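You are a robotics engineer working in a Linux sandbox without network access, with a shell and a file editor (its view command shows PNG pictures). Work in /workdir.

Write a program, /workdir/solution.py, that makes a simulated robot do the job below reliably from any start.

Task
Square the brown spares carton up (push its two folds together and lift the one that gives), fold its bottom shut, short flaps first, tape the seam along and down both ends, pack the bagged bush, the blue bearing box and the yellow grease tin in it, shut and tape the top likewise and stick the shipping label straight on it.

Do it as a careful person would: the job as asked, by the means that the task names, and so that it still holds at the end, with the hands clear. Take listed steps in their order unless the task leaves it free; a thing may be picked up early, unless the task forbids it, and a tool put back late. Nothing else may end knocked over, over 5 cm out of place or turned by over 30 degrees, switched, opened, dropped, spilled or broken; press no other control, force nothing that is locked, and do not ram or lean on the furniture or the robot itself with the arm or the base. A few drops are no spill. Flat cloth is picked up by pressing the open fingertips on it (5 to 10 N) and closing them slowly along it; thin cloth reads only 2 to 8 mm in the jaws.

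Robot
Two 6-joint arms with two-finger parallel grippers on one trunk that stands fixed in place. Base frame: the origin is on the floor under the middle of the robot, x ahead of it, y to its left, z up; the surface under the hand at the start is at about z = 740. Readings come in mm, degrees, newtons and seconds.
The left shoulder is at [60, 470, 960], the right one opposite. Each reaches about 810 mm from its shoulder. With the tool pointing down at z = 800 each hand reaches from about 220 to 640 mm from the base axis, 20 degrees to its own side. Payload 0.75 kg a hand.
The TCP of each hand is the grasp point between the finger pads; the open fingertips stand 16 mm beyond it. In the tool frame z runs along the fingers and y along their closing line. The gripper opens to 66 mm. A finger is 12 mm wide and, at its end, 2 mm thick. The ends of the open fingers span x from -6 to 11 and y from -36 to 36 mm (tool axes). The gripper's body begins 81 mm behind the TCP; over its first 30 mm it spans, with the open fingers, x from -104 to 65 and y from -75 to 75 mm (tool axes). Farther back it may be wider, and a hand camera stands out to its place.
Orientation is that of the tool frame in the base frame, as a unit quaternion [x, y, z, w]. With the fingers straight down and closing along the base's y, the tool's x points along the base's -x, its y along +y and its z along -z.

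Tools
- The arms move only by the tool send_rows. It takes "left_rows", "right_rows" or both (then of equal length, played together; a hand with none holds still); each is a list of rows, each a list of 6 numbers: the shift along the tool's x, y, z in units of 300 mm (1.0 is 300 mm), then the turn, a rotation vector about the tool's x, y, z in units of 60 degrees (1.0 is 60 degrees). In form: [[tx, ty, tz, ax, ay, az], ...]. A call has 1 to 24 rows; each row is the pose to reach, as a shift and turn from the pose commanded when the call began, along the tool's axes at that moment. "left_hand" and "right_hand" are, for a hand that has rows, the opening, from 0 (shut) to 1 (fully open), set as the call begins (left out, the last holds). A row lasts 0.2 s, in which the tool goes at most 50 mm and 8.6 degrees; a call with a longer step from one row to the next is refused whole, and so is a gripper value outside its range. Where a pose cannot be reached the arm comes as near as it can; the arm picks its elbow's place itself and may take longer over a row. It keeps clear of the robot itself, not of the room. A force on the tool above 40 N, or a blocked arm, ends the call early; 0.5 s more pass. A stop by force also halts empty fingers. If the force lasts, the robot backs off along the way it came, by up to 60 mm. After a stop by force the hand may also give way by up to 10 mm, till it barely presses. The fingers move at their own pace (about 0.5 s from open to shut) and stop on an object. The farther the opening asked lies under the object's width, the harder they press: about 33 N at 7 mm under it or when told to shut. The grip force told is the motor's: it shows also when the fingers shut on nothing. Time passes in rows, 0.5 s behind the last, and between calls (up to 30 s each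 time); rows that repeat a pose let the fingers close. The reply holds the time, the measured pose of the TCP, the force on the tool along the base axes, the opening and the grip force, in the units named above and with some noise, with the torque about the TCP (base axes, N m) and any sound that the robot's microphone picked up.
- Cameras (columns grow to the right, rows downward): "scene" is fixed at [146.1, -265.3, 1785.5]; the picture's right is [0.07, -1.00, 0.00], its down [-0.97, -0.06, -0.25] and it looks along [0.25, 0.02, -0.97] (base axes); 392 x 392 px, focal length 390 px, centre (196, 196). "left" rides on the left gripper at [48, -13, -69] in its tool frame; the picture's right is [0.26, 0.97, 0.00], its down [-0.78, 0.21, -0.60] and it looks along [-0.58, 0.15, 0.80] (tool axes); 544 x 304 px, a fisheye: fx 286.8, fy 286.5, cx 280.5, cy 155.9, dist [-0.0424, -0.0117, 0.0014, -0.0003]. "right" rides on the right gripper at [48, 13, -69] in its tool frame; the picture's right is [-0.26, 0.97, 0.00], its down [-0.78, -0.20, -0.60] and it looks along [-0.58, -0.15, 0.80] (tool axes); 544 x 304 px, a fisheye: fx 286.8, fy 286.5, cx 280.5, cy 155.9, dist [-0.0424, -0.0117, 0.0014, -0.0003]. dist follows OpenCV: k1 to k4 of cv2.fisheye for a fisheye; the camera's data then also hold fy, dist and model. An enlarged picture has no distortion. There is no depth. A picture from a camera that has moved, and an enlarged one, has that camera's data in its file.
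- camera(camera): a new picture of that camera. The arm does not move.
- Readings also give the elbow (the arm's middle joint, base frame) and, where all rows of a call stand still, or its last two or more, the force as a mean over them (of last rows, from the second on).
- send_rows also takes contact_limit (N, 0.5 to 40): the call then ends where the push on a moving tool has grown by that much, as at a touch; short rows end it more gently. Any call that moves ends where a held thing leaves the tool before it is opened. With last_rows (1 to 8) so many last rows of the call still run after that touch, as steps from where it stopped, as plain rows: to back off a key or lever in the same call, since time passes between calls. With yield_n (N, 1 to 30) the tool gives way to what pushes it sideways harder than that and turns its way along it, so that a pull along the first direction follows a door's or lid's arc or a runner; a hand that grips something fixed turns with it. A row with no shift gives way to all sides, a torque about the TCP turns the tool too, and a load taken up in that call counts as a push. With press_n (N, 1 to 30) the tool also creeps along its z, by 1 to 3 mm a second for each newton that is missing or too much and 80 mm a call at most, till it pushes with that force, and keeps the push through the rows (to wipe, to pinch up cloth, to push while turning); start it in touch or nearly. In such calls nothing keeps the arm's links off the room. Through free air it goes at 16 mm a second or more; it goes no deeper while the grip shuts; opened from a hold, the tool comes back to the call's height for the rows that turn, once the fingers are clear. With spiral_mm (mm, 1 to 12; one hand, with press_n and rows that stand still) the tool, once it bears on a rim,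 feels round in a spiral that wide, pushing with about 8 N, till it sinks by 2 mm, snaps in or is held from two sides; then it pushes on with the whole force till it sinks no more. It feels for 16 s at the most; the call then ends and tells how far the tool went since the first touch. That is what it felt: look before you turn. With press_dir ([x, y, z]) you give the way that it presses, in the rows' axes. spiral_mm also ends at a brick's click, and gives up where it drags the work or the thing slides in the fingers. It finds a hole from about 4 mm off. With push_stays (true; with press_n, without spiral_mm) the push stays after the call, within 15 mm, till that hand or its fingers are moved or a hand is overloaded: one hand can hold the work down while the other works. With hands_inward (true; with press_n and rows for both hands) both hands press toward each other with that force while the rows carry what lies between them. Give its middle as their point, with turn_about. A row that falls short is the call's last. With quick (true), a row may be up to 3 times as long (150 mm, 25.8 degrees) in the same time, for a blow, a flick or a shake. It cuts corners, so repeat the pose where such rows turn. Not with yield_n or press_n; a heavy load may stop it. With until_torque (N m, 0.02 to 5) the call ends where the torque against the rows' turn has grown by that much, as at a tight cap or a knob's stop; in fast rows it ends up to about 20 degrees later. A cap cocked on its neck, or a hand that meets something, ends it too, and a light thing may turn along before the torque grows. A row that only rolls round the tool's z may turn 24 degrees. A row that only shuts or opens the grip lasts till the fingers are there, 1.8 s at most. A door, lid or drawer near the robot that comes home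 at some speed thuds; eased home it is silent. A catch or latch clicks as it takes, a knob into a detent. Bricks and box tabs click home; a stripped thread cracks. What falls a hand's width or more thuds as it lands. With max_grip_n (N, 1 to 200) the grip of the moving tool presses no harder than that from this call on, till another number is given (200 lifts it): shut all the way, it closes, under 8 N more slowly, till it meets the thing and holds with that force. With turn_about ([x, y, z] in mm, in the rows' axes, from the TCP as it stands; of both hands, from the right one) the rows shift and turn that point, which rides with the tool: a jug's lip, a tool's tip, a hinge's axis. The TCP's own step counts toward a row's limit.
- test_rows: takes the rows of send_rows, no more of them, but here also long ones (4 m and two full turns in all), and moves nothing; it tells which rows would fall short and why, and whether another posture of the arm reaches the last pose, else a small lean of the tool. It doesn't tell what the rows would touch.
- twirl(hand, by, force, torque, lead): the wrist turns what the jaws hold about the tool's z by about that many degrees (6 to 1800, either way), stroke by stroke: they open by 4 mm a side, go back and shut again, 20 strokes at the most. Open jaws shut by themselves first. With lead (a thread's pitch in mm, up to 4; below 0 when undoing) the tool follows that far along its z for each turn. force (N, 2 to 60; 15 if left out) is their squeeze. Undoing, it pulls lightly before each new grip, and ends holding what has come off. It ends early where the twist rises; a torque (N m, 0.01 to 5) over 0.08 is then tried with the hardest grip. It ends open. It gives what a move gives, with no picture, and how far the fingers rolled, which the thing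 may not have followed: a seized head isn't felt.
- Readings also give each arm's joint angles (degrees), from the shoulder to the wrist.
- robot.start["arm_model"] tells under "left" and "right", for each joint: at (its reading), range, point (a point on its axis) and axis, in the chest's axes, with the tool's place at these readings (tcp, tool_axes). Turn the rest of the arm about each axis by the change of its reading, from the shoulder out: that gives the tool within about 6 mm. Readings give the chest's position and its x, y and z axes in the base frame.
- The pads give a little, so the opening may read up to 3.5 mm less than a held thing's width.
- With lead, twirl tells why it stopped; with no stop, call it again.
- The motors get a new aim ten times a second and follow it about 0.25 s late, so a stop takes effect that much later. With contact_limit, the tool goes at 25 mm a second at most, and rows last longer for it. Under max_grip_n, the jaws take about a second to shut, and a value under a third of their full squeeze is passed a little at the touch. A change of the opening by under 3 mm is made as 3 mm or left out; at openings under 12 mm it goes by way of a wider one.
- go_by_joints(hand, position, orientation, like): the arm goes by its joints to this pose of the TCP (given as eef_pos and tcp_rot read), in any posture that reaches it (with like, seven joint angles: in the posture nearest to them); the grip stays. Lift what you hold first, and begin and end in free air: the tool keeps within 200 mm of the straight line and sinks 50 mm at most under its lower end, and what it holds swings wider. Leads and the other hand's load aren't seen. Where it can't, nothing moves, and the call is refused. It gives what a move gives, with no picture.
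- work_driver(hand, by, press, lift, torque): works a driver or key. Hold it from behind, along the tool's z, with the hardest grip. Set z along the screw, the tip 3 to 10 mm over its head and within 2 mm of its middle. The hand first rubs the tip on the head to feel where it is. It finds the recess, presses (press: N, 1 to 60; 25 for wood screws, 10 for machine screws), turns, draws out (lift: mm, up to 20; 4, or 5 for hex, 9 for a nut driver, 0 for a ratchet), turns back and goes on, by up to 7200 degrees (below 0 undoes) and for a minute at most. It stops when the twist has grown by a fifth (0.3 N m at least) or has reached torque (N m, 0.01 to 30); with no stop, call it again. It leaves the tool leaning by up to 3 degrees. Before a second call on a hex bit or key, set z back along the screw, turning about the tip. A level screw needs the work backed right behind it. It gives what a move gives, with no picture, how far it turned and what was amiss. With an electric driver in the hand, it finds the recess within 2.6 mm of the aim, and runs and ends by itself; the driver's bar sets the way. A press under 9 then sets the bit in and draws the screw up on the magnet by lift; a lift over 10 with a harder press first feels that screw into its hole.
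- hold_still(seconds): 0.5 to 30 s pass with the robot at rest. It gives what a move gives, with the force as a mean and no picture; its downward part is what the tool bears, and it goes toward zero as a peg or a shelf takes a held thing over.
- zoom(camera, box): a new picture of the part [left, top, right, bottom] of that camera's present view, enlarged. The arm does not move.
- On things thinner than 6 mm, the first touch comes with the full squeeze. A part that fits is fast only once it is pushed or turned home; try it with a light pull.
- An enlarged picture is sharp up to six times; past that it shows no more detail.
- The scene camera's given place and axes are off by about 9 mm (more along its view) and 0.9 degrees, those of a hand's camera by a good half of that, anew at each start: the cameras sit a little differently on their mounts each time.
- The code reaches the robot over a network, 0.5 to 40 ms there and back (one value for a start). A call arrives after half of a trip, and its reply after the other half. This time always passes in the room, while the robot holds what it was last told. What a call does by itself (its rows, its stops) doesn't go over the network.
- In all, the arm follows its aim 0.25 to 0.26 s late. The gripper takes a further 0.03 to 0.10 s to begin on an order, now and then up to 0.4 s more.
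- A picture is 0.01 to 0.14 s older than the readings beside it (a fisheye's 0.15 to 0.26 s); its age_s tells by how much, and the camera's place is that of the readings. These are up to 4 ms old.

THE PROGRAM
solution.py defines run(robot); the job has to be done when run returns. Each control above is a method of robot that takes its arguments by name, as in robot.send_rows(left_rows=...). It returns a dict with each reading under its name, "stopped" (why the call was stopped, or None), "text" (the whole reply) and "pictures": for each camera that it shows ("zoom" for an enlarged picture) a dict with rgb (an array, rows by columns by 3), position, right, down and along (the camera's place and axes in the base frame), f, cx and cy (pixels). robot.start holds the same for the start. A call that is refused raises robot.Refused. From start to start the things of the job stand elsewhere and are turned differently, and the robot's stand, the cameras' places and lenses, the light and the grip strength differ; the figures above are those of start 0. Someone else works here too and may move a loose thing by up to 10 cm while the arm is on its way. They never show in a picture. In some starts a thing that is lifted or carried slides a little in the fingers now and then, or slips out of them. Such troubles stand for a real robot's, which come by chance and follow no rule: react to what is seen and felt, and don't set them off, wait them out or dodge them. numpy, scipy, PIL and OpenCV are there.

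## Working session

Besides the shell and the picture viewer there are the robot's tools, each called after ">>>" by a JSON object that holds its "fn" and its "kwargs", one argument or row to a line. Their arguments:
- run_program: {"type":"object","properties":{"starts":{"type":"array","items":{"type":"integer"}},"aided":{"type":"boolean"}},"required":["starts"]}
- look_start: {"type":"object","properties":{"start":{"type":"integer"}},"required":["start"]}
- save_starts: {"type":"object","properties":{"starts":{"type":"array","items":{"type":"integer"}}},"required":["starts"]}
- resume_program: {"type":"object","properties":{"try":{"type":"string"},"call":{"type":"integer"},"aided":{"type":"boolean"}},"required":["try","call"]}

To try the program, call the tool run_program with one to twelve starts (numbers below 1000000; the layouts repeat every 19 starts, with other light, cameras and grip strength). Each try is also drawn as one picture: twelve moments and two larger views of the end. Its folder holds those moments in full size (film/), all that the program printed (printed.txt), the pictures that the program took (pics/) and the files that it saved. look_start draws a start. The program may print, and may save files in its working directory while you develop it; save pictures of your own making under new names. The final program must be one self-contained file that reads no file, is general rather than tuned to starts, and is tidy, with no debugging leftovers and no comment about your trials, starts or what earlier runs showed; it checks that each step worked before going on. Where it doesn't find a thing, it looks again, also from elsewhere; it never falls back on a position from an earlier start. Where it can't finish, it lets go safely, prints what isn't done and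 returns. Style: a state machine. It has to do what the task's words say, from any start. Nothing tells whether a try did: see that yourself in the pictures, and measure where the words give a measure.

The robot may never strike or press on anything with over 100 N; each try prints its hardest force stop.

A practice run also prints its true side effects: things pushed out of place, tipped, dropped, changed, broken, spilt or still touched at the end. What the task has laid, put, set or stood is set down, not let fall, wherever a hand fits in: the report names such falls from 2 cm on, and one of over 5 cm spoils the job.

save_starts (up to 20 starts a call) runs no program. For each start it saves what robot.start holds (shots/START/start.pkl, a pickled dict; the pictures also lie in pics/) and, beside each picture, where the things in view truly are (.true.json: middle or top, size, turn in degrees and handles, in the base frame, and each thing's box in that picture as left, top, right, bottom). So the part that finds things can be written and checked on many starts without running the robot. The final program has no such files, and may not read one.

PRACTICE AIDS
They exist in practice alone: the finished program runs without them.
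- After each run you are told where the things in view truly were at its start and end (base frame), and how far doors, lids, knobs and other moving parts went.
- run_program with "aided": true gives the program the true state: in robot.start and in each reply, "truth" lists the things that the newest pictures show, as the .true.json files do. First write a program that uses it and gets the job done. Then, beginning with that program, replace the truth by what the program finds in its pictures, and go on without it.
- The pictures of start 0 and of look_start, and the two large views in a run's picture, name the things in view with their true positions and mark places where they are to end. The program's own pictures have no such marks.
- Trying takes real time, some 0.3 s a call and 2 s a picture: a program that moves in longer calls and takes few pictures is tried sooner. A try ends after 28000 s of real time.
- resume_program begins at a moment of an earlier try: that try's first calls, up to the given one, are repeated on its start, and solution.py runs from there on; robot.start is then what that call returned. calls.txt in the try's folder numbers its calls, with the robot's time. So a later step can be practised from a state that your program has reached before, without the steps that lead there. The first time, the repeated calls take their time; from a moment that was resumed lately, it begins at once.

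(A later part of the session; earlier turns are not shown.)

```bash
cd /workdir && cat dev/p8_tool.py
```

```text
# ---------------------------------------------------------------- the tape gun

ROLLER, ROLLER_RADIUS, GUN_WEIGHT = V(104, -60, 0), 12.0, 5.0
GUN = V([0, 0, 0, 56], [90, -48, 0, 30], [-110, -27, 0, 18], [-172, -27, 0, 18])  # the gun as balls
HANDLE = (19.5, 24.5)  # what the jaws read on its handle
HANDLE_END, HANGING = V(-155, -27, 0), 275.0  # where it is taken to hang in the jaws, and how far it hangs down from there
WALL = END + ROLLER_RADIUS  # from the carton's middle to the roller on an end wall
TAIL = 57.0  # how far the tape runs down each end
# The steeper the gun points at a wall, the less it pries the jaws open. Under 59 degrees, its blade meets the last wall first.
FIRST_LEAN, LAST_LEANS = -50.0, (71, 67, 63, 59)
GUN_REACH = 572.0  # with the wrist farther out, the shoulder cannot lift the gun


def gun_blocks(gun):
    return [block(gun @ shift(x, y), *size) for x, y, size in
            ((0, 0, (108, 58)), (80, -42, (76, 62, 54)), (-120, -27, (140, 24, 30)))]


def gun_grip(tilt, flip=180):
    return shift(-72, -27, -11) @ turn(y=-tilt) @ DOWN @ turn(z=flip)


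GRIP = gun_grip(35)  # the hand's pose on the gun while it tapes


def gun_at(y, z, lean):
    """The gun on its roller in a stance's frame, ready to roll to the left."""
    return shift(0, y, z) @ turn(x=-lean) @ facing((0, 0, 0), -X, -Y) @ shift(*-ROLLER)


def gun_push(gun, grip, force=NO_PUSH):
    """What the hand exerts to bear the gun and to press its roller with this force."""
    hand = (gun @ grip)[:3, 3]
    torque = np.cross(apply(gun, ROLLER) - hand, force) + np.cross(apply(gun, V(-12, -10, 0)) - hand, GUN_WEIGHT * Z)
    return np.r_[force + GUN_WEIGHT * Z, torque / 1000]


def stroke_way(stance, top, lean):
    """The hand's way along the seam and back in outline, where the gun leans so on the last wall."""
    points = [(-WALL - 55, 45, 0), (-WALL - 30, -TAIL, FIRST_LEAN), (-WALL, -TAIL, FIRST_LEAN), (-WALL, 5, FIRST_LEAN), (-WALL, 14, -30),
              (-124, 19, 0), (-115, 15, 10), (10, 12, 18), (121, 12, 22), (WALL + 6, 8, lean), (WALL + 6, -TAIL, lean),
              (WALL, -TAIL, 22), (WALL + 24, -TAIL, 45), (WALL + 30, 50, 30), (0, 70, 15), (-WALL - 55, 45, 0)]
    return [stance @ gun_at(y, top + z, tilt) @ GRIP for y, z, tilt in points]


def gun_approach(gun, grip=GRIP):
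    return [shift(z=130) @ gun @ grip, shift(z=30) @ gun @ grip @ shift(z=-30), gun @ grip]


def gun_transit(gun, end, x, y, z):
    """The hand's way from above the lying gun to the pose end. It rolls while it points down, so that the gun hangs in the jaws."""
    lifted = gun_approach(gun)[0]
    upright = facing((0, 0, 0), -Z, lifted[:3, 1])
    swing = (bearing(end[:3, 1]) - bearing(upright[:3, 1])) % 360
    return [lifted] + [shift(x, y, z) @ turn(z=swing * t) @ upright for t in np.linspace(0, 1, 4)] + [end]


def plan_gun(arm, gun, stance, top, blocks, spare):
    """The lean on the last wall and the transit that suit the stroke best, and the joints above the gun; None if nothing does."""
    def transit(via):
        return gun_transit(gun, stroke_way(stance, top, 0)[0], *via)

    def workable(lean):
        way = stroke_way(stance, top, lean)
        reach = max(norm((apply(T, -WRIST * Z) - SHOULDER['right'] - arm.base)[:2]) for T in way)
        return (reach < GUN_REACH - (spare if lean == LAST_LEANS[-1] else 12)
                and rate(arm, way, blocks, 22, follow(arm, transit(via), q)[-1])[1] is not None)

    starts = [q for q in arm.postures(gun_approach(gun)[0]) if rate(arm, gun_approach(gun), blocks, 45, q)[1] is not None]
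    if not starts or gap(hand_hull(gun @ GRIP, 45), [TRUNK]) < 8:
        return None
    arm.load = carried(inv(GRIP), GUN)
    cost, via, q = min(((rate(arm, transit(via), blocks + [carton_block(stance, top + 20)], 22, q)[0] + via[2] / 10, via, q) for q in starts
                        for via in itertools.product((340, 400), (-520, -580), (960, 1030, 1100))), key=lambda entry: entry[0])
    lean = cost < np.inf and next(filter(workable, LAST_LEANS), None)
    arm.load = NO_LOAD
    say('   gun', lean, via, round(min(cost - 90, 999)), q.round())  # DEV
    return (lean, via, q) if lean else None


def handy_gun_places(gun, table, blocks, sweep):
    """Places for the gun, clear of the blocks and the sweep, where the hand has room to take it for taping; the nearest first."""
    places = [level(x, y, GUN_LEVEL, 10) for x in range(420, 541, 20) for y in range(-740, -559, 20)]
    places = [T for T in places if gap(hand_hull(T @ GRIP, 45), [TRUNK]) > 15 and gap(carried(T, GUN), blocks) > 20
              and inside(table, carried(T, GUN)).min() > 25 and gap(sweep, gun_blocks(T)) > ELBOW_ROOM + 15]
    return sorted(places, key=lambda T: norm(T[:2, 3] - gun[:2, 3]))


def close_on_handle(rig, way):
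    """From above the gun, close the right hand on its handle."""
    rig.move({'right': way[1]}, grip={'right': 45})
    rig.settle(['right'])
    rig.move({'right': way[2]}, step=10, push={'right': -2 * Z})
    show(rig, 'at', ['right'])  # DEV
    rig.grip({'right': 0}, 6)
    expect(HANDLE[0] < rig.width('right') < HANDLE[1], "the jaws missed the tape gun's handle")


def grasp_gun(rig, gun, grip=GRIP):
    close_on_handle(rig, gun_approach(gun, grip))
    rig.arm['right'].load = carried(inv(grip), GUN)
    rig.move({'right': shift(z=30) @ gun @ grip}, step=8, push={'right': gun_push(gun, grip)})


def lower(rig, hand, pose, heights, **options):
    """Lower the hand toward the pose, step by step, until its load rests on something; returns the height that is left."""
    for z in heights:
        rig.move({hand: shift(z=z) @ pose}, step=6, **options)
        lag = rig.pose(hand)[2, 3] - rig.aim(hand)[2, 3]
        if lag > 6:
            break
    return z + lag


def release_gun(rig, gun, grip=GRIP):
    """From above its place, lay the gun down and let go."""
    way = gun_approach(gun, grip)
    rig.move({'right': shift(z=60) @ way[2]}, step=25, swing=5, push={'right': gun_push(gun, grip)})
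    height = lower(rig, 'right', way[2], (42, 28, 14, 0))
    show(rig, 'down', ['right'])  # DEV
    rig.move({'right': shift(z=height) @ way[2]}, push={'right': NO_PUSH})
    rig.arm['right'].load = NO_LOAD
    rig.move({'right': [rig.aim('right')] * 3 + [shift(z=height) @ T for T in way[1::-1]]}, step=20, grip={'right': 45})


def shift_gun(rig, gun, goal, blocks):
    """Lift the flat gun a little, with a hand that stands more upright, and lay it down at the goal; it turns early or late."""
    def places(late):
        spot, facing_as = (goal, gun) if late else (gun, goal)
        return [shift(z=35) @ T for T in (gun, level(*apply(spot, GUN_MIDDLE), heading(facing_as)) @ shift(*-GUN_MIDDLE), goal)]

    def make(tilt, flip, late):
        grip = gun_grip(tilt, flip)
        return gun_approach(gun, grip) + [T @ grip for T in places(late)] + gun_approach(goal, grip)[::-1]

    crowded = [np.mean([max(0, 20 - gap(carried(T, GUN), [TRUNK, *blocks])) for T in dense(places(late))]) for late in (0, 1)]
    (tilt, flip, late), q = choose(rig.arm['right'], make, itertools.product((20, 10, 0), (180, 0), (0, 1)), blocks, 45,
                                   lambda tilt, flip, late: 10 * crowded[late] + 10 * (flip == 0))
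    grip = gun_grip(tilt, flip)
    travel(rig, 'right', q, blocks + gun_blocks(gun))
    grasp_gun(rig, gun, grip)
    for T in places(late)[1:]:
        rig.move({'right': T @ grip}, step=25, swing=5, push={'right': gun_push(T, grip)})
    release_gun(rig, goal, grip)


def tip_gun(rig, gun, table, blocks):
    """Push the gun that stands on its edge over with the fingertips: onto its plate, unless there is no room on that side."""
    outward = unit((gun[:3, 3] - SHOULDER['right']) * V(1, 1, 0))

    def make(side, lean, roll):
        return [tips_at(gun[:3, 3] * V(1, 1, 0) + side * ahead * gun[:3, 2] + (TABLE + height) * Z, outward * sin(lean) - Z * cos(lean),
                        V(cos(roll), sin(roll), 0)) for ahead, height in ((-55, 190), (-55, 85), (40, 85), (40, 190))]

    def dislike(side, lean, roll):
        fallen = carried(shift(*70 * side * gun[:3, 2]) @ gun, GUN)
        return 40 * (side > 0) + lean + 5 * max(0, -min(gap(fallen, blocks), inside(table, fallen[0]) - 30))

    option, q = choose(rig.arm['right'], make, itertools.product((-1, 1), (0, 20, 40), range(0, 360, 45)), blocks + gun_blocks(gun)[1:2], 0, dislike)
    travel(rig, 'right', q, blocks + gun_blocks(gun))
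    for T, step in zip(make(*option), (40, 20, 8, 25)):
        rig.move({'right': T}, step=step, grip={'right': 0})


def swing_gun(rig, gun, goal, blocks):
    """Lift the gun that lies on its back by its handle's end till it hangs, and lay it down the other way; it swivels in the jaws."""
    def hand(gun, ahead, height, tilt, flip):
        return level(*apply(gun, HANDLE_END)[:2], TABLE + height, heading(gun)) @ shift(ahead) @ turn(y=-tilt) @ DOWN @ turn(z=flip)

    def make(tilt, flip, back):
        taking = gun_approach(hand(gun, 0, 19, tilt, flip), np.eye(4))
        lifting = [hand(gun, *point, flip) for point in ((40, 110, tilt), (130, 250, 20), (150, 330, 25), (150, 330, 0))]
        laying = [hand(goal, HANGING * (1 - cos(a)) + back, HANGING * sin(a) + 29 * cos(a), 30, flip + 180) for a in range(90, -1, -15)]
        turning = [hand(goal, HANGING + back, 330, lean, flip + 180) for lean in (0, 30)]
        return taking + lifting + turning + laying + gun_approach(laying[-1], np.eye(4))[1::-1]

    option, q = choose(rig.arm['right'], make, itertools.product((25, 0, -20), (180, 0), (0, 50, -50)), blocks, 45, lambda *option: abs(option[2]))
    way = make(*option)
    travel(rig, 'right', q, blocks + gun_blocks(gun))
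    close_on_handle(rig, way)
    for i in range(3, 9): rig.move({'right': way[i]}, step=20, swing=5, push={'right': GUN_WEIGHT * Z}); swung(rig)  # DEV
    for i in range(9, len(way) - 2): rig.move({'right': way[i]}, step=12, push={'right': NO_PUSH}); swung(rig)  # DEV
    rig.move({'right': [rig.aim('right')] * 3 + way[-2:]}, step=20, grip={'right': 45})


def corner_hold(stance, top, lift=0.0):
    """The left hand on the far flap's corner, out of the gun's way."""
    head = V(sin(40), cos(40), 0)
    return stance @ tips_at(V(58, 85, top + 3 + lift), -head * sin(58) - Z * cos(58), V(head[1], -head[0], 0))


class Stroke:
    """The gun's roller, led over a carton by its y, its height over the top and the gun's lean."""

    def __init__(self, rig, stance, top, grip):
        self.rig, self.stance, self.top, self.grip = rig, stance, top, grip
        self.width = rig.width('right')

    def go(self, points, force=(0, 0), step=4):
        guns = [self.stance @ gun_at(y, self.top + z, lean) for y, z, lean in points]
        push = gun_push(guns[-1], self.grip, self.stance[:3, :3] @ V(0, *force))
        self.rig.move({'right': [gun @ self.grip for gun in guns]}, step=step, swing=5, push={'right': push})
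        say('#', self.rig.robot.n, V(*points[-1]), V(*force), 'roller', self.roller(), 'w', self.rig.width('right'), 'felt %.1f' % self.felt(np.sign(points[-1][0])), 'L', apply(inv(self.stance), self.rig.pose('left')[:3, 3]).round())  # DEV

    def roller(self):
        return apply(inv(self.stance) @ self.rig.pose('right') @ inv(self.grip), ROLLER) - self.top * Z

    def felt(self, side):
        """The roller's push on an end wall, from the twist in the wrist."""
        tool = self.rig.pose('right')
        free, pressing = (gun_push(tool @ inv(self.grip), self.grip, -side * force * self.stance[:3, 1])[3:] @ tool[:3, 2]
                          for force in (0, 1))
        return (-V(*self.rig.reading['right_torque']) @ tool[:3, 2] - free) / (pressing - free)

    def on_wall(self, side, y, heights, lean):
        """Roll along an end wall, hard enough for the tape to stick but not to pry the jaws open; returns the wall's y."""
        push, wall = 5.0, None
        for z in heights:
            for _ in range(5):
                self.go([(y, z, lean)] * 2, (-side * push, 0))
                felt = self.felt(side)
                if felt < 2:
                    y -= side * 5
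                    continue
                wall = wall or self.roller()[1] + side * felt
                if felt > 4.9 or self.rig.width('right') > self.width + 0.5:
                    break
                push = min(push + min(1.2 * (5.4 - felt), 2.5), 12)
            expect(wall, "the roller does not meet the carton's end")
        return wall

    def on_top(self, *points):
        """Roll along the top to each y and lean, always at the height at which the roller bears; hop over what holds it up."""
        for y, lean in points:
            for _ in range(3):
                self.go([(y, np.clip(self.roller()[2], 2, 22), lean)], (0, -9), 8)
                _, held, height = self.roller()
                if y - held < 18:
                    break
                self.go([(held, height + 12, lean), (held + 12, height + 12, lean)])
                self.go([(held + 12, height + 2, lean)] * 2, (1, -9))
            else:
                raise Trouble('the roller is stuck on the seam')

    def run(self, lean):
        """Tape up the right end, along the seam and down the left end, and cut; the left hand holds the carton."""
        rig, stance, top = self.rig, self.stance, self.top
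        rig.stay(['left'], push={'left': -16 * Z})
        expect(abs(rig.pose('left')[2, 3] - rig.aim('left')[2, 3]) < 12, 'the long flaps do not lie flat')
        self.go([(-WALL - 30, -TAIL, FIRST_LEAN)], step=15)
        self.go([(-WALL - 6, -TAIL, FIRST_LEAN)], step=6)
        off = np.clip(self.on_wall(-1, -WALL, (-TAIL, -40, -20, -4), FIRST_LEAN) + WALL, -8, 8)
        self.go([(off - WALL, 5, FIRST_LEAN), (off - WALL, 14, -30), (off - 124, 19, 0), (off - 104, 19, 10)])
        self.go([(off - 104, 14, 10)] * 3, (1, -9))
        self.on_top((-75, 14), (-30, 17), (10, 18))
        rig.move({'left': shift(*stance[:3, :3] @ V(0, 5, 25)) @ rig.aim('left')}, step=10, push={'left': NO_PUSH})
        rig.move({'left': [corner_hold(stance, top, 30), corner_hold(stance, top, 8)]}, step=20, swing=3, grip={'left': 20})
        rig.move({'left': corner_hold(stance, top)}, step=5)
        rig.stay(['left'], push={'left': -16 * Z})
        self.on_top((50, 20), (90, 22), (off + 129, 22))
        self.go([(off + 129, 14, 26)])
        self.go([(off + WALL, 12, 45), (off + WALL + 6, 8, lean), (off + WALL + 6, -14, lean)])
        wall = self.on_wall(1, off + WALL, (-14, -30, -45, -TAIL), lean)
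        self.go([(wall + 2, -TAIL, 37), (wall + 6, 5 - TAIL, 22)], (-3, 0))
        self.go([(wall + 24, 5 - TAIL, 45)], step=5)
        self.go([(wall + 30, -20, 45), (wall + 30, 50, 30)], step=8)
        self.go([(0, 70, 15), (-WALL - 55, 45, 0)], step=25)


# ---------------------------------------------------------------- the things to pack

PACKING_LEAN = 28


def item_block(name, pose):
    width, height = ITEMS[name]
    return block(pose @ shift(z=height / 2), *[width] * (1 + (name == BOX)), height)


def item_grip(name, turned, lean):
    height = ITEMS[name][1]
    tips = height / 3
    return turn(z=turned) @ shift(z=(height + tips) / 2) @ turn(y=-lean) @ DOWN @ shift(-3, 0, (height - tips) / 2 - 16)


def in_carton(pose):
    return pose[2, 3] > TABLE + 1


def item_way(hand, name, pose, grip, looking):
    """The hand's way down to a thing at this pose; it begins clear of the carton, or where the camera sees the thing."""
    T = pose @ grip
    if in_carton(pose):
        return [shift(z=2 * OPEN_END - 30) @ T, shift(z=30) @ T, T]
    return [aimed(hand, T, pose[:3, 3], 215) if looking else shift(z=90) @ T, shift(z=35) @ T, T]


def plan_carry(arm, name, source, target, blocks):
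    """The cost of the least awkward grips on a thing at its old and its new place; these, each with the joints above it, or None."""
    def rated(pose, lean, step, looking):
        grips = [item_grip(name, turned, lean) for turned in range(0, 360, step)]
        return min(((*rate(arm, item_way(arm.hand, name, pose, grip, looking), blocks, 66 if looking else ITEMS[name][0] + 8), grip)
                    for grip in grips), key=lambda entry: entry[0])

    best = np.inf, None
    for lean in (PACKING_LEAN,) if in_carton(target) else (0, 15, 30):
        pick = rated(source, lean, 90 if name == BOX else 30, True)
        put = pick[1] is not None and rated(target, lean, 360 if in_carton(target) else 90 if name == BOX else 30, False)
        if put and pick[0] + put[0] < best[0]:
            best = pick[0] + put[0], (pick[:0:-1], put[:0:-1])
    say('CARRY', arm.hand, name, round(min(best[0], 999)), *[w[1].round() for w in best[1] or []])  # DEV
    return best


def grasp_item(rig, hand, name, way):
    rig.move({hand: way[1]}, step=25)
    rig.settle([hand])
    rig.move({hand: way[2]}, step=10)
    show(rig, 'at', [hand])  # DEV
    expect(rig.pose(hand)[2, 3] - way[2][2, 3] < 9, f'the fingers came down on the {name}')
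    rig.grip({hand: 0}, 5)
    expect(any(-8 < rig.width(hand) - size < 6 for size in ITEMS[name]), f'the jaws missed the {name}')
    rig.arm[hand].load = V([0, 0, 10, 36])
    rig.move({hand: way[1::-1]}, step=20)


def release_item(rig, hand, name, way):
    rig.move({hand: shift(z=15) @ way[1]}, step=20)
    rig.settle([hand], 3, 1)
    height = lower(rig, hand, way[2], (24, 10, -3))
    show(rig, 'down', [hand])  # DEV
    expect(rig.width(hand) > 12, f'the {name} has slipped out of the jaws')
    rig.arm[hand].load = NO_LOAD
    rig.move({hand: [shift(z=max(height, -3)) @ way[2]] * 4}, grip={hand: rig.width(hand) + 10})
    rig.move({hand: [shift(z=15) @ way[1], way[0]]}, step=20)


# ---------------------------------------------------------------- the label

PINCH = -45.0  # where the jaws take the label's free end


def feeder_blocks(label):
    """The feeder, and the label as low as its free end may be brushed down."""
    return [block(label @ shift(26, 0, -FEEDER_HEIGHT / 2), 118, 120, FEEDER_HEIGHT), block(label @ shift(z=-8), *LABEL, 4)]


def label_spot(stance, across):
    """The label's pose on the shut carton, beside the seam."""
    return stance @ shift(across, 0, LOW) @ turn(z=-90)


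def label_pinch(label, x, z, flip, aside, pitch):
    """The fingertips at x and z from the label's pinched spot, one over the other; they bend the label, but do not twist it."""
    return label @ shift(PINCH + x, 0, z) @ turn(y=pitch) @ turn(z=aside) @ tips_at(V(0, 0, 0), X, flip * Z)


def peeling_way(label, *hold):
    return [label_pinch(label, x, z, *hold) for x, z in ((-32, 70), (-32, 0), (0, 0), (-15, 25), (-65, 80), (-65, 170))]


def laying_way(label, *hold):
    return [label_pinch(label, x, z, *hold, pitch) for x, z, pitch in
            ((25, 110, 25), (25, 60, 25), (15, 35, 25), (8, 12, 27), (8, 17, 27), (-25, 17, 27), (-85, 80, 27))]


def plan_label(arm, label, stance, blocks):
    """The cost, the hold, the place across the seam and the first joints of the least awkward way to bring the label to the carton."""
    def make(flip, aside, pitch, across):
        return peeling_way(label, flip, aside, pitch) + laying_way(label_spot(stance, across), flip, aside)[:2]

    options = itertools.product((1, -1), (0, -12, -24, -36), (25, 37, 49), (41, -41))
    return best_of(arm, make, options, blocks + [carton_block(stance, LOW)], 28, lambda flip, aside, pitch, across: (pitch - 25) ** 2 / 8 - aside)


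def hanging_label(spot):
    """The label's pose in the jaws, at the start of its laying."""
    return spot @ shift(PINCH + 25, 0, 110) @ turn(y=39) @ shift(-PINCH)


def peel_label(rig, way):
    rig.move({'left': way[1]}, step=20, grip={'left': 28})
    rig.settle(['left'])
    rig.move({'left': way[2]}, step=8)
    with suppress(Trouble):  # a label that shifts between the shutting jaws counts as a lost load
        rig.grip({'left': 0}, 5)
    rig.move({'left': way[3]}, step=6, grip={'left': 0})
    rig.move({'left': way[4]}, step=10)
    rig.move({'left': way[5]}, step=25)


def dab_at(label, x, z, lean, flip):
    """The right fingertips over a line across the label."""
    return label @ tips_at(V(x, 0, z + 5 * sin(lean)), V(-sin(lean), 0, -cos(lean)), flip * Y)


def dab(rig, label, x, *hold):
    """Press the label down with the right fingertips, and keep them there."""
    if rig.arm['right'].push.any():
        rig.move({'right': shift(z=15) @ rig.aim('right')}, step=8, push={'right': NO_PUSH})
    rig.move({'right': dab_at(label, x, 16, *hold)}, step=20)
    rig.move({'right': dab_at(label, x, 0, *hold)}, step=6)
    rig.stay(['right'], push={'right': -8 * Z})
```

```bash
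cd /workdir && cat dev/p9_job.py
```

```text
# ---------------------------------------------------------------- the job

LOOKOUTS = [V(x, y, TABLE) for x, y in ((350, 170), (380, -620), (520, 120), (330, -60), (500, -380), (300, -780), (300, 300))]
STEEP = [V(0, 0, -1), V(0.15, 0.1, -1)]
FROM_ABOVE = [V(0, 0, -1), V(0.4, 0, -1), V(0.3, 0.5, -1), V(0.3, -0.5, -1)]
STEPS = ['square the carton', 'shut and tape its bottom', *(f'pack the {name}' for name in ITEMS), 'shut and tape its top', 'stick the label on']
TRIES, VISITS = 5, 20  # within a step: the most troubles in a state, and the most times that it is entered


class Job:
    """The state machine: each state looks, acts, checks and returns the next state."""

    def __init__(self, robot):
        self.rig = Rig(robot)
        self.calibrated = False
        self.done, self.visits, self.troubles, self.troubled = set(), Counter(), Counter(), False
        self.table = self.label = self.gun = None
        self.leaflet, self.feeder, self.items = [], [], {}
        self.place, self.angle, self.slide = None, FLAT, None  # the lying carton, and how far it is to slide in the squaring
        self.stance, self.work = None, None  # the squared carton, and where it should stand
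        self.top, self.folds, self.tipped = TALL, np.zeros(4), -90  # the height and the flaps of the end that is next, and its tipping
        self.gun_home, self.gun_goal, self.then = None, None, None  # where the gun lay at first, where it is due, and what follows that
        self.stroke = None  # while the gun is in the hand: where it was taken, its transit and its lean on the last wall
        self.held = None  # hand, name and way back of a thing to pack
        self.moved = None  # the thing that was last taken
        self.label_hold = None
        self.strips = 0

    def finish(self, step):
        self.done.add(step)
        self.visits, self.troubles = Counter(), Counter()

    # ------------------------------------------------------------ what stands where

    @property
    def posture(self):
        return self.top, self.folds, self.tipped

    @property
    def unpacked(self):
        return [name for name in ITEMS if f'pack the {name}' not in self.done]

    def blocks(self, *without):
        """The obstacles on the table besides the carton."""
        things = {name: [item_block(name, pose)] for name, pose in self.items.items() if not in_carton(pose)}
        things.update(leaflet=self.leaflet, feeder=self.feeder, gun=[] if self.gun is None else gun_blocks(self.gun))
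        return [part for name, parts in things.items() if name not in without for part in parts]

    def carton(self):
        if self.stance is not None:
            return [tipped_block(self.stance, *self.posture)]
        return [] if self.place is None else [tube_block(self.place, self.angle)]

    def park(self, hands=HANDS):
        for hand in hands:
            travel(self.rig, hand, parked(self.rig.arm[hand]), self.blocks() + self.carton())

    def views(self, near, size, hands):
        """Pictures of a place and then of the whole table, from ever more standpoints."""
        if near is not None:
            yield self.rig.look(near, size)
        yield self.rig.see('scene')
        for point in [near] * (near is not None) + LOOKOUTS:
            hand = min(hands, key=lambda hand: norm(point - SHOULDER[hand]))
            with suppress(Trouble):
                yield look_from(self.rig, hand, point, FROM_ABOVE, 380, self.blocks() + self.carton())

    def seek(self, what, find, near=None, size=400, hands=HANDS):
        """What find() makes out in the first picture that shows it."""
        for view in self.views(near, size, hands):
            found = find(view)
            if found is not None:
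                return found
        raise Trouble(f'the {what} is not to be seen')

    def locate_flat(self):
        self.park()
        self.place = self.seek('flat carton', flat_carton)
        self.place = self.seek('flat carton', flat_carton, lying(*self.place, FLAT)[:3, 3], 620)

    def locate_tube(self, angles):
        self.park()
        found = self.seek('carton', lambda view: find_tube(view, self.place, angles), lying(*self.place, 60)[:3, 3], 620)
        self.place, self.angle = found[:3], found[3]
        say('TUBE', found); tr(self.rig)  # DEV

    def locate_carton(self, hands=HANDS):
        self.park(hands)
        self.stance, self.tipped = self.seek('carton', lambda view: find_stance(view, self.stance, *self.posture),
                                             self.stance[:3, 3] + Z * self.top * 0.7, 520, hands)
        check_stance(self)  # DEV

    def locate_item(self, name):
        def find(view):
            """A thing that the carton hides in part would seem to stand elsewhere."""
            pose = find_item(view, name, self.table)
            sight = pose is not None and np.linspace(pose[:3, 3], view.pose[:3, 3], 80)
            return pose if pose is not None and gap(sight[sight[:, 2] > TABLE + 100], self.carton()) > 20 else None

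        self.items[name] = self.seek(name, find, self.items[name][:3, 3] if name in self.items else None)
        check_item(self, name)  # DEV

    def locate_label(self):
        rough = self.seek('label', lambda view: find_label(view, level(500, 0, TABLE + FEEDER_HEIGHT), 600, 900))
        self.label = self.seek('label', lambda view: find_label(view, rough, 240, 240), rough[:3, 3], 260)
        self.feeder = feeder_blocks(self.label)

    def locate_gun(self):
        """Find the gun, and look at it from close above until it lies in the picture's middle; twice if it seems to have fallen."""
        point, last = None if self.gun is None else apply(self.gun, GUN_MIDDLE), None
        for attempt in range(5):
            if point is None:
                point = self.seek('tape gun', lambda view: spot_red(view, self.table), hands=['right'])
            view = look_from(self.rig, 'right', point, FROM_ABOVE[attempt % 3:], 350, self.blocks() + self.carton(), WIDE_SIGHT)
            self.gun, aim = find_gun(view, self.table), point
            point = spot_red(view, self.table) if self.gun is None else apply(self.gun, GUN_MIDDLE)
            if self.gun is not None:
                if norm((point - aim)[:2]) < 60 and (lies_flat(self.gun) or last is not None and abs(last[2, 2] - self.gun[2, 2]) < 0.5):
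                    check_gun(self)  # DEV
                    return
                last = self.gun
        raise Trouble('the tape gun is not to be made out')

    # ------------------------------------------------------------ moving things

    def free_spots(self, name, sweep):
        """Places on the table for a thing, clear of the sweep and of all else; first those which both hands reach best."""
        blocks, spots = [TRUNK, *self.blocks(name), *self.carton()], []
        for spot in grid(level(380, 100), 320, 400, 20).reshape(-1, 3):
            room = min(gap(np.r_[spot + 20 * Z, 36][None], blocks), gap(sweep, [item_block(name, shift(*spot))]) - 10)
            if room > 15 and inside(self.table, spot) > 36 and norm(spot - self.items[name][:3, 3]) > 25:
                spots.append((norm(spot[:2] - V(320, 90)) + 4 * max(0, 45 - room), *spot[:2]))
        return [level(x, y, TABLE, 15 + 30 * (rank % 3)) for rank, (_, x, y) in enumerate(sorted(spots))]

    def plan_move(self, hand, name, source, target):
        stance = self.work if self.stance is None else self.stance
        carton = open_carton(stance, LOW + FLAP - CARD) if in_carton(target) else self.carton()
        return plan_carry(self.rig.arm[hand], name, source, target, self.blocks(name) + carton)

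    def berth(self, name):
        """The thing's place in the carton; another's, if its own is taken."""
        stance = self.work if self.stance is None else self.stance
        packed = [item_block(*item) for item in self.items.items() if in_carton(item[1])]
        return max((stance @ BERTHS[other] for other in (name, *ITEMS)), key=lambda T: min(gap(T[None, :3, 3] + 10 * Z, packed), 20))

    def close_in(self, hand, name, target):
        """Go and look at a thing from close by, until the hand has a way that puts it right between the jaws; that way and the plan."""
        rig, arm = self.rig, self.rig.arm[hand]
        for _ in range(3):
            source = self.items[name]
            _, plan = self.plan_move(hand, name, source, target)
            expect(plan, f'the {hand} hand finds no way to move the {name}')
            pick, above = plan[0]
            travel(rig, hand, above, self.blocks() + self.carton())
            rig.grip({hand: 66}, 2)
            seen = find_item(rig.see(hand), name, self.table, source)
            self.items[name] = seen = source if seen is None else seen
            check_item(self, name)  # DEV
            off, across, askew = (seen - source)[:3, 3], (source @ pick)[:3, 1], (name == BOX) * wrap(heading(seen) - heading(source), 90)
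            way = item_way(hand, name, shift(*across * (off @ across)) @ source @ turn(z=askew), pick, True)
            if norm(off) < 14 and abs(askew) < 15 and follow(arm, way, above) is not None:
                return way, plan
        raise Trouble(f'the {name} is not where it seems to be')

    def carry(self, hand, name, target):
        way, (_, (put, over)) = self.close_in(hand, name, target)
        self.held, self.moved = (hand, name, way), name
        grasp_item(self.rig, hand, name, way)
        travel(self.rig, hand, over, self.blocks(name) + self.carton())
        release_item(self.rig, hand, name, item_way(hand, name, target, put, False))
        self.held, self.items[name] = None, target

    def set_aside(self, name, sweep, handy):
        """Move a thing to a free spot; if handy, to one from which it can be packed. Tells whether there was one."""
        source, spots = self.items[name], self.free_spots(name, sweep)
        if handy:
            costs = V(*(self.plan_move('right', name, spot, self.berth(name))[0] + rank for rank, spot in enumerate(spots[:45])))
            spots = [spots[rank] for rank in np.argsort(costs) if costs[rank] < np.inf]
        for spot in spots[:12] if handy else spots[:96:8]:
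            cost, hand = min((self.plan_move(hand, name, source, spot)[0], hand) for hand in HANDS)
            if cost < np.inf:
                say('ASIDE', name, hand, source[:2, 3], spot[:2, 3], handy)  # DEV
                self.carry(hand, name, spot)
                return True
        return False

    def set_upright(self):
        """Stand the carton upright where it should stand. If the hands cannot turn it over on the way, only carry it there."""
        for angle in (180, 0) if self.tipped == -180 else (-self.tipped,):
            plan = plan_turn(self.rig, self.stance, self.work, self.posture, angle, self.blocks())
            if all(q is not None for _, _, q in plan.values()):
                turn_carton(self.rig, self.stance, self.work, plan, self.blocks() + self.carton())
                self.stance, self.tipped = self.work, self.tipped + angle
                return
        raise Trouble('the arms find no clear way to turn the carton')

    def astray(self, strict=False):
        """Look at the carton, and set it back if it has wandered or tipped; tells whether it had. After a trouble, less will do."""
        self.locate_carton()
        off, (far, askew), self.troubled = local(self.work, self.stance), (12, 4) if strict or self.troubled else (45, 15), False
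        if not self.tipped and norm(off[:2]) < far and abs(off[5] - 2) < askew:
            return False
        say('ASTRAY', off, self.tipped)  # DEV
        self.set_upright()
        return True

    def plan_taping(self, gun, stance, spare=6):
        return lies_flat(gun) and plan_gun(self.rig.arm['right'], gun, stance, self.top, self.blocks('gun', *ITEMS), spare)

    def move_gun(self, goal):
        """Bring the gun to the goal, or a step nearer to lying flat there."""
        say('NUDGE', self.gun[:2, 3], round(heading(self.gun)), self.gun[2, :3], '->', goal[:2, 3], round(heading(goal)))  # DEV
        blocks, self.gun_goal = self.blocks('gun') + self.carton(), goal
        if abs(self.gun[2, 2]) < 0.5:
            tip_gun(self.rig, self.gun, self.table, blocks)
        else:
            (shift_gun if lies_flat(self.gun) else swing_gun)(self.rig, self.gun, goal, blocks)
            self.gun = goal

    def lay_gun_back(self):
        rig, (place, way, _) = self.rig, self.stroke
        nearest = int(np.argmin([norm(local(rig.aim('right'), T)) for T in way]))
        rig.move({'right': way[nearest::-1]}, step=25, swing=5.5, push={'right': gun_push(place, GRIP)})
        release_gun(rig, place)
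        self.gun, self.gun_goal, self.stroke = place, None, None

    def set_gun_handy(self, stance, sweep, then):
        places = handy_gun_places(self.gun, self.table, self.blocks('gun') + self.carton(), sweep)
        goal = next((T for T in places[:6] if self.plan_taping(T, stance)), None)
        expect(goal is not None, 'there is no way to lead the tape gun over the carton')
        self.move_gun(goal)
        return self.lay_gun(goal, then)

    def lay_gun(self, goal, then):
        self.gun_goal, self.then = goal, then
        return self.place_gun

    # ------------------------------------------------------------ states: getting ready

    def survey(self):
        self.park()
        views = [self.rig.see(camera) for camera in ('scene', *HANDS)]
        self.table = find_table(views)
        self.locate_label()
        self.leaflet = leaflet_blocks(find_leaflet(views[0], self.label))
        self.locate_flat()
        if not self.calibrated:
            return self.calibrate
        self.gun = find_gun(views[2], self.table)
        self.locate_gun()
        self.gun_home = self.gun
        for name in ITEMS:
            self.locate_item(name)
        return self.make_room

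    def calibrate(self):
        calibrate(self.rig, self.place, self.blocks())
        self.calibrated = True
        return self.survey

    def make_room(self):
        """Move the gun, the things to pack and the flat carton until there is room to open the carton."""
        self.locate_flat()
        self.work = plan_stance(self.rig, self.table, self.blocks(*ITEMS))
        loose = [(50, gun_blocks(self.gun))] + [(12, [item_block(*item)]) for item in self.items.items()]
        goal, self.slide = plan_squaring(self.rig, self.place, self.table, self.blocks('gun', *ITEMS), loose)
        sweep = np.vstack([squaring_sweep(goal, self.slide), drag_sweep(self.place, goal), work_room(self.work)])
        if gap(squaring_sweep(goal, self.slide), gun_blocks(self.gun)) < ELBOW_ROOM or not self.plan_taping(self.gun, self.work):
            self.locate_gun()
            return self.set_gun_handy(self.work, sweep, self.make_room)
        for name, pose in self.items.items():
            if gap(sweep, [item_block(name, pose)]) < ELBOW_ROOM:
                self.locate_item(name)
                expect(self.set_aside(name, sweep, True) or self.set_aside(name, sweep, False), f'the {name} cannot be moved')
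                return self.make_room
        if np.array_equal(goal, self.place):
            return self.square
        before, goal = self.place, drag_flat(self.rig, self.place, goal, self.blocks())
        self.locate_flat()
        expect(norm(self.place - goal) < max(norm(before - goal) - 2, 8), 'the flat carton does not follow the hand')
        return self.make_room

    # ------------------------------------------------------------ states: the carton

    def square(self):
        slide, self.slide = self.slide, None
        if slide is None:
            self.locate_tube((FLAT, 45, 85))
            if self.angle < 15:
                self.angle = FLAT
            slide = next((s for s in (0, 45, 90, 135) if gap(squaring_sweep(self.place, s), self.blocks()) > 6), 0)
        if self.angle < 72:
            self.place, self.angle = square_carton(self.rig, self.place, self.angle, slide, self.blocks()), 85
            self.locate_tube((85, 50))
        expect(72 < self.angle < 108, 'the carton springs back from square')
        self.stance = level(*lying(*self.place, self.angle)[:2, 3], TABLE, self.place[2])
        self.finish('square the carton')
        return self.stand_up

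    def stand_up(self):
        """Stand the carton on its top flaps."""
        self.set_upright()
        return self.fold_shorts

    def fold_shorts(self):
        if self.astray():
            return self.fold_shorts
        fold_short_flaps(self.rig, self.stance, self.top, self.blocks())
        self.folds = V(42, 0, 42, 0)
        return self.crease_shorts

    def crease_shorts(self):
        for flap, side in ((0, 1), (2, -1)):
            if self.folds[flap] < 90:
                if self.astray():
                    return self.crease_shorts
                crease_short_flap(self.rig, self.stance, self.top, side, self.blocks())
                self.folds[flap] = 95
        return self.ready_gun

    def ready_gun(self):
        """Before the left hand is tied up, see that carton and gun lie so that the right hand can tape."""
        if self.astray():
            return self.ready_gun
        self.locate_gun()
        if self.plan_taping(self.gun, self.stance):
            return self.fold_longs
        return self.ready_gun if self.astray(strict=True) else self.set_gun_handy(self.stance, work_room(self.stance), self.ready_gun)

    def fold_longs(self):
        self.locate_carton()
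        fold_long_flaps(self.rig, self.stance, self.top, self.blocks())
        self.folds[:] = 90
        return self.take_gun

    # ------------------------------------------------------------ states: the tape

    def take_gun(self):
        """The left hand holds the flaps down meanwhile."""
        rig = self.rig
        self.locate_carton(['right'])
        expect(abs(local(self.stance, rig.pose('left'))[0]) < 24, 'the left hand does not hold both flaps')
        self.locate_gun()
        plan = self.plan_taping(self.gun, self.stance, 0)
        expect(plan, 'the tape gun does not lie handy')
        lean, via, above = plan
        travel(rig, 'right', above, self.blocks() + self.carton())
        way, self.gun_goal = gun_transit(self.gun, stroke_way(self.stance, self.top, lean)[0], *via), self.gun
        grasp_gun(rig, self.gun)
        self.stroke, self.gun = (self.gun, way, lean), None
        rig.move({'right': way}, step=25, swing=5.5, push={'right': gun_push(way[-1] @ inv(GRIP), GRIP)})
        return self.tape

    def tape(self):
        """See how the gun sits in the jaws; tape if it sits well, else take it anew."""
        rig = self.rig
        rig.stay(['right'], 1)
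        expect(rig.width('right') > 10, 'the tape gun has slipped out of the jaws')
        seen = gun_in_hand(rig.see('right'), rig.pose('right'), GRIP)
        if seen is not None: say('   gun in hand: roller', apply(GRIP @ inv(seen), ROLLER) - ROLLER, local(GRIP, seen)); inhand(rig, seen)  # DEV
        if seen is None or norm(local(GRIP, seen)[:3]) > 12 or not HANDLE[0] < rig.width('right') < HANDLE[1]:
            print('tape: the tape gun has slid in the jaws')
            say('SLID')  # DEV
            self.lay_gun_back()
            return self.take_gun
        Stroke(rig, self.stance, self.top, seen).run(self.stroke[2])
        after = gun_in_hand(rig.see('right'), rig.pose('right'), seen); say('   gun after', after is not None and local(seen, after))  # DEV
        return self.return_gun

    def return_gun(self):
        self.lay_gun_back()
        self.let_go('left')
        return self.check_tape

    def place_gun(self):
        """See that the gun lies flat at its goal, wherever it lies or has fallen; then go on."""
        if self.stance is not None:
            self.locate_carton()
        self.locate_gun()
        off = local(self.gun_goal, self.gun)
        if norm(off[:2]) > 25 or norm(off[3:]) > 12:
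            self.move_gun(self.gun_goal)
            return self.place_gun
        self.gun_goal = None
        return self.then

    def check_tape(self):
        if self.astray():
            return self.check_tape
        seam = self.stance[:3, 3] + Z * self.top
        view = self.rig.look(seam, 330)
        if unit(view.pose[:3, 3] - seam)[2] < cos(35):
            view = look_from(self.rig, 'right', seam, FROM_ABOVE, 330, self.blocks() + self.carton())
        keep(view, 'seam%d' % self.rig.robot.n)  # DEV
        shares = [taped(view, self.stance @ shift(z=self.top) @ turn(z=90), 2 * END - 12)]
        for hand, side in SIDE.items():
            wall = self.stance @ facing((0, side * END, self.top - 25), side * Y, X)
            directions = [self.stance[:3, :3] @ V(x, -side, -0.7) for x in (0, 0.35, -0.35, 0.7)]
            view = look_from(self.rig, hand, wall[:3, 3], directions, 230, self.blocks() + self.carton())
            keep(view, 'wall%d' % self.rig.robot.n)  # DEV
            shares.append(taped(view, wall, 40))
        say('TAPE', V(*shares) * 100)  # DEV
        self.strips += 1
        if shares[0] > 0.85 and min(shares) > 0.6:
            self.finish('shut and tape its ' + ('bottom' if self.top == TALL else 'top'))
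        else:
            print('check_tape: the tape does not cover the seam and both ends')
            if self.strips < 3:
                return self.ready_gun
            if shares[0] < 0.5:
                return None
        self.strips = 0
        return self.turn_over if self.top == TALL else self.lay_gun(self.gun_home, self.take_label)

    def turn_over(self):
        self.top, self.folds, self.tipped = LOW, np.zeros(4), -180
        self.set_upright()
        return self.pack

    # ------------------------------------------------------------ states: the contents

    def pack(self):
        """Pack the next thing, or first bring it within the right hand's reach."""
        if self.astray():
            return self.pack
        for name in self.unpacked:
            self.locate_item(name)
        for name in self.unpacked:
            if self.plan_move('right', name, self.items[name], self.berth(name))[1]:
                self.carry('right', name, self.berth(name))
                return self.check_packed
            if self.set_aside(name, work_room(self.stance), True):
                return self.pack
        expect(not self.unpacked, 'the hands find no way to pack the rest')
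        return self.fold_shorts

    def check_packed(self):
        """Look down into the carton. A thing that was set down in there and is nowhere else, lies hidden."""
        name = self.moved
        if name not in self.unpacked:
            return self.pack
        view = look_from(self.rig, 'right', self.stance[:3, 3] + 20 * Z, STEEP, 360, self.blocks() + self.carton())
        found = find_packed(view, name, self.stance)
        say('   PACKED', name, found is not None)  # DEV
        if found is not None:
            self.items[name] = found
            check_item(self, name)  # DEV
        elif in_carton(self.items[name]):
            self.park()
            with suppress(Trouble):
                self.locate_item(name)
        if in_carton(self.items[name]):
            self.finish(f'pack the {name}')
        return self.pack

    # ------------------------------------------------------------ states: the label

    def take_label(self):
        rig = self.rig
        if self.astray():
            return self.take_label
        self.locate_label()
        blocks = self.blocks() + self.carton()
        with suppress(Trouble):
            seen = find_label(look_from(rig, 'left', self.label[:3, 3], FROM_ABOVE, 230, blocks), self.label, 200, 160)
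            check_label(self, self.label); seen is None or check_label(self, seen)  # DEV
            self.label = self.label if seen is None else seen
        cost, (flip, aside, pitch, across), q = plan_label(rig.arm['left'], self.label, self.stance, self.blocks('feeder'))
        say('LABEL plan', round(min(cost, 999)), flip, aside, pitch, across)  # DEV
        expect(q is not None, 'the left arm finds no clear way to the label')
        self.label_hold = flip, aside, across
        travel(rig, 'left', q, blocks)
        peel_label(rig, peeling_way(self.label, flip, aside, pitch))
        rig.move({'left': laying_way(label_spot(self.stance, across), flip, aside)[0]}, step=25)
        return self.stick_label

    def stick_label(self):
        """See how the label hangs in the jaws; the left hand lays it on, the right one presses it down."""
        rig, (*hold, across) = self.rig, self.label_hold
        spot = label_spot(self.stance, across)
        rig.settle(['left'])
        hanging = hanging_label(spot)
        seen = find_label(rig.look(hanging[:3, 3], 300), hanging, 220, 180, 18)
        check_label(self, hanging); say('   hangs', seen is not None and local(hanging, seen))  # DEV
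        if seen is None and find_label(rig.look(self.label[:3, 3], 260), self.label, 200, 160) is not None:
            print('stick_label: the label is still on its feeder')
            self.let_go('left')
            return self.take_label
        _, y, _, _, _, yaw = np.zeros(6) if seen is None else local(hanging, seen)
        way = laying_way(spot @ inv(level(0, y * (abs(y) > 8), 0, yaw * (abs(yaw) > 4.5))), *hold)

        def make(*dabbing):
            return [dab_at(spot, x, z, *dabbing) for x, z in ((130, 90), (40, 30), (40, 0), (-50, 0))]

        dabbing, q = choose(rig.arm['right'], make, itertools.product((15, 30), (1, -1)), self.blocks(), 50)
        travel(rig, 'right', q, self.blocks() + self.carton())
        rig.grip({'right': 50}, 2)
        rig.move({'left': way[1:4]}, step=7)
        for x in (40, 15):
            dab(rig, spot, x, *dabbing)
        rig.move({'left': way[4]}, step=2, grip={'left': 14})
        rig.move({'left': way[5]}, step=5)
        rig.move({'left': way[6]}, step=20)
        for x in (-8, -30, -50):
            dab(rig, spot, x, *dabbing)
        rig.move({'right': shift(z=20) @ rig.aim('right')}, step=8, push={'right': NO_PUSH})
        withdraw(rig, 'right')
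        return self.check_label

    def check_label(self):
        self.locate_carton()
        lid = self.stance @ shift(z=self.top)
        label = self.seek('label', lambda view: find_label(view, lid @ turn(z=90), 280, 210), lid[:3, 3], 330)
        off = local(lid, label)
        say('LABEL', off); pic(self.rig, 'end', lid[:3, 3], 330); check_label(self, lid)  # DEV
        expect(abs(wrap(off[5], 90)) < 6, 'the label is askew')
        self.park()
        self.finish('stick the label on')
        return None

    # ------------------------------------------------------------ troubles

    def lift_out(self, hand):
        """Raise a hand that is in the carton straight out of it."""
        here = self.rig.aim(hand)
        if self.stance is not None and gap(hand_hull(here)[-2:, :3], self.carton()) < -8:
            with suppress(Trouble):
                self.rig.move({hand: shift(z=TABLE + self.top + FLAP + 10 - here[2, 3]) @ here}, step=20)

    def let_go(self, hand):
        """Take a hand off whatever it presses or holds."""
        rig, arm = self.rig, self.rig.arm[hand]
        if arm.push.any():
            with suppress(Trouble):
                rig.move({hand: shift(z=-20 * np.sign(arm.push[2])) @ arm.aim}, step=10, push={hand: NO_PUSH})
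        if rig.reading[hand + '_grasp_force'] > 5:
            with suppress(Trouble):
                rig.grip({hand: rig.width(hand) + 12})
        arm.load = NO_LOAD
        self.lift_out(hand)
        if arm.pose[2, 3] < TABLE + 300:
            withdraw(rig, hand)

    def put_down(self):
        """Lay what a hand still carries back where it was taken."""
        rig = self.rig
        if self.stroke and rig.width('right') > 10:
            rig.move({'right': shift(z=40) @ rig.aim('right')}, step=15, push={'right': gun_push(rig.aim('right') @ inv(GRIP), GRIP)})
            self.lay_gun_back()
        if self.held and rig.width(self.held[0]) > 25 and len(rig.arm[self.held[0]].load):
            hand, name, way = self.held
            self.lift_out(hand)
            withdraw(rig, hand, 100)
            travel(rig, hand, choose(rig.arm[hand], lambda: way, [()], [])[1], self.blocks(name) + self.carton())
            release_item(rig, hand, name, way)

    def recover(self, state, trouble):
        """Let go safely after a trouble; returns the state to go on from, or None."""
        print(f'{state.__name__}: {trouble}')
        self.troubles[state.__name__] += 1
        self.troubled = True
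        with suppress(Trouble):
            self.put_down()
        self.stroke = self.held = None
        for hand in HANDS[::-1]:
            self.let_go(hand)
            with suppress(Trouble):
                self.park([hand])
        if self.troubles[state.__name__] >= TRIES:
            self.gun_goal = None
            return self.then if state == self.place_gun else None
        then = {self.stand_up: self.fold_shorts, self.fold_longs: self.ready_gun, self.take_gun: self.ready_gun, self.tape: self.check_tape,
                self.return_gun: self.check_tape, self.turn_over: self.pack, self.pack: self.check_packed,
                self.stick_label: self.check_label}.get(state, state)
        return then if self.gun_goal is None or state == self.place_gun else self.lay_gun(self.gun_goal, then)


def run(robot):
    job = Job(robot)
    state = job.survey
    while state and job.visits[state.__name__] < VISITS:
        job.visits[state.__name__] += 1
        try:
            state = state()
        except Trouble as trouble:
            state = job.recover(state, trouble)
    left = [step for step in STEPS if step not in job.done]
    print('Not done: ' + '; '.join(left) if left else 'Done.')
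```

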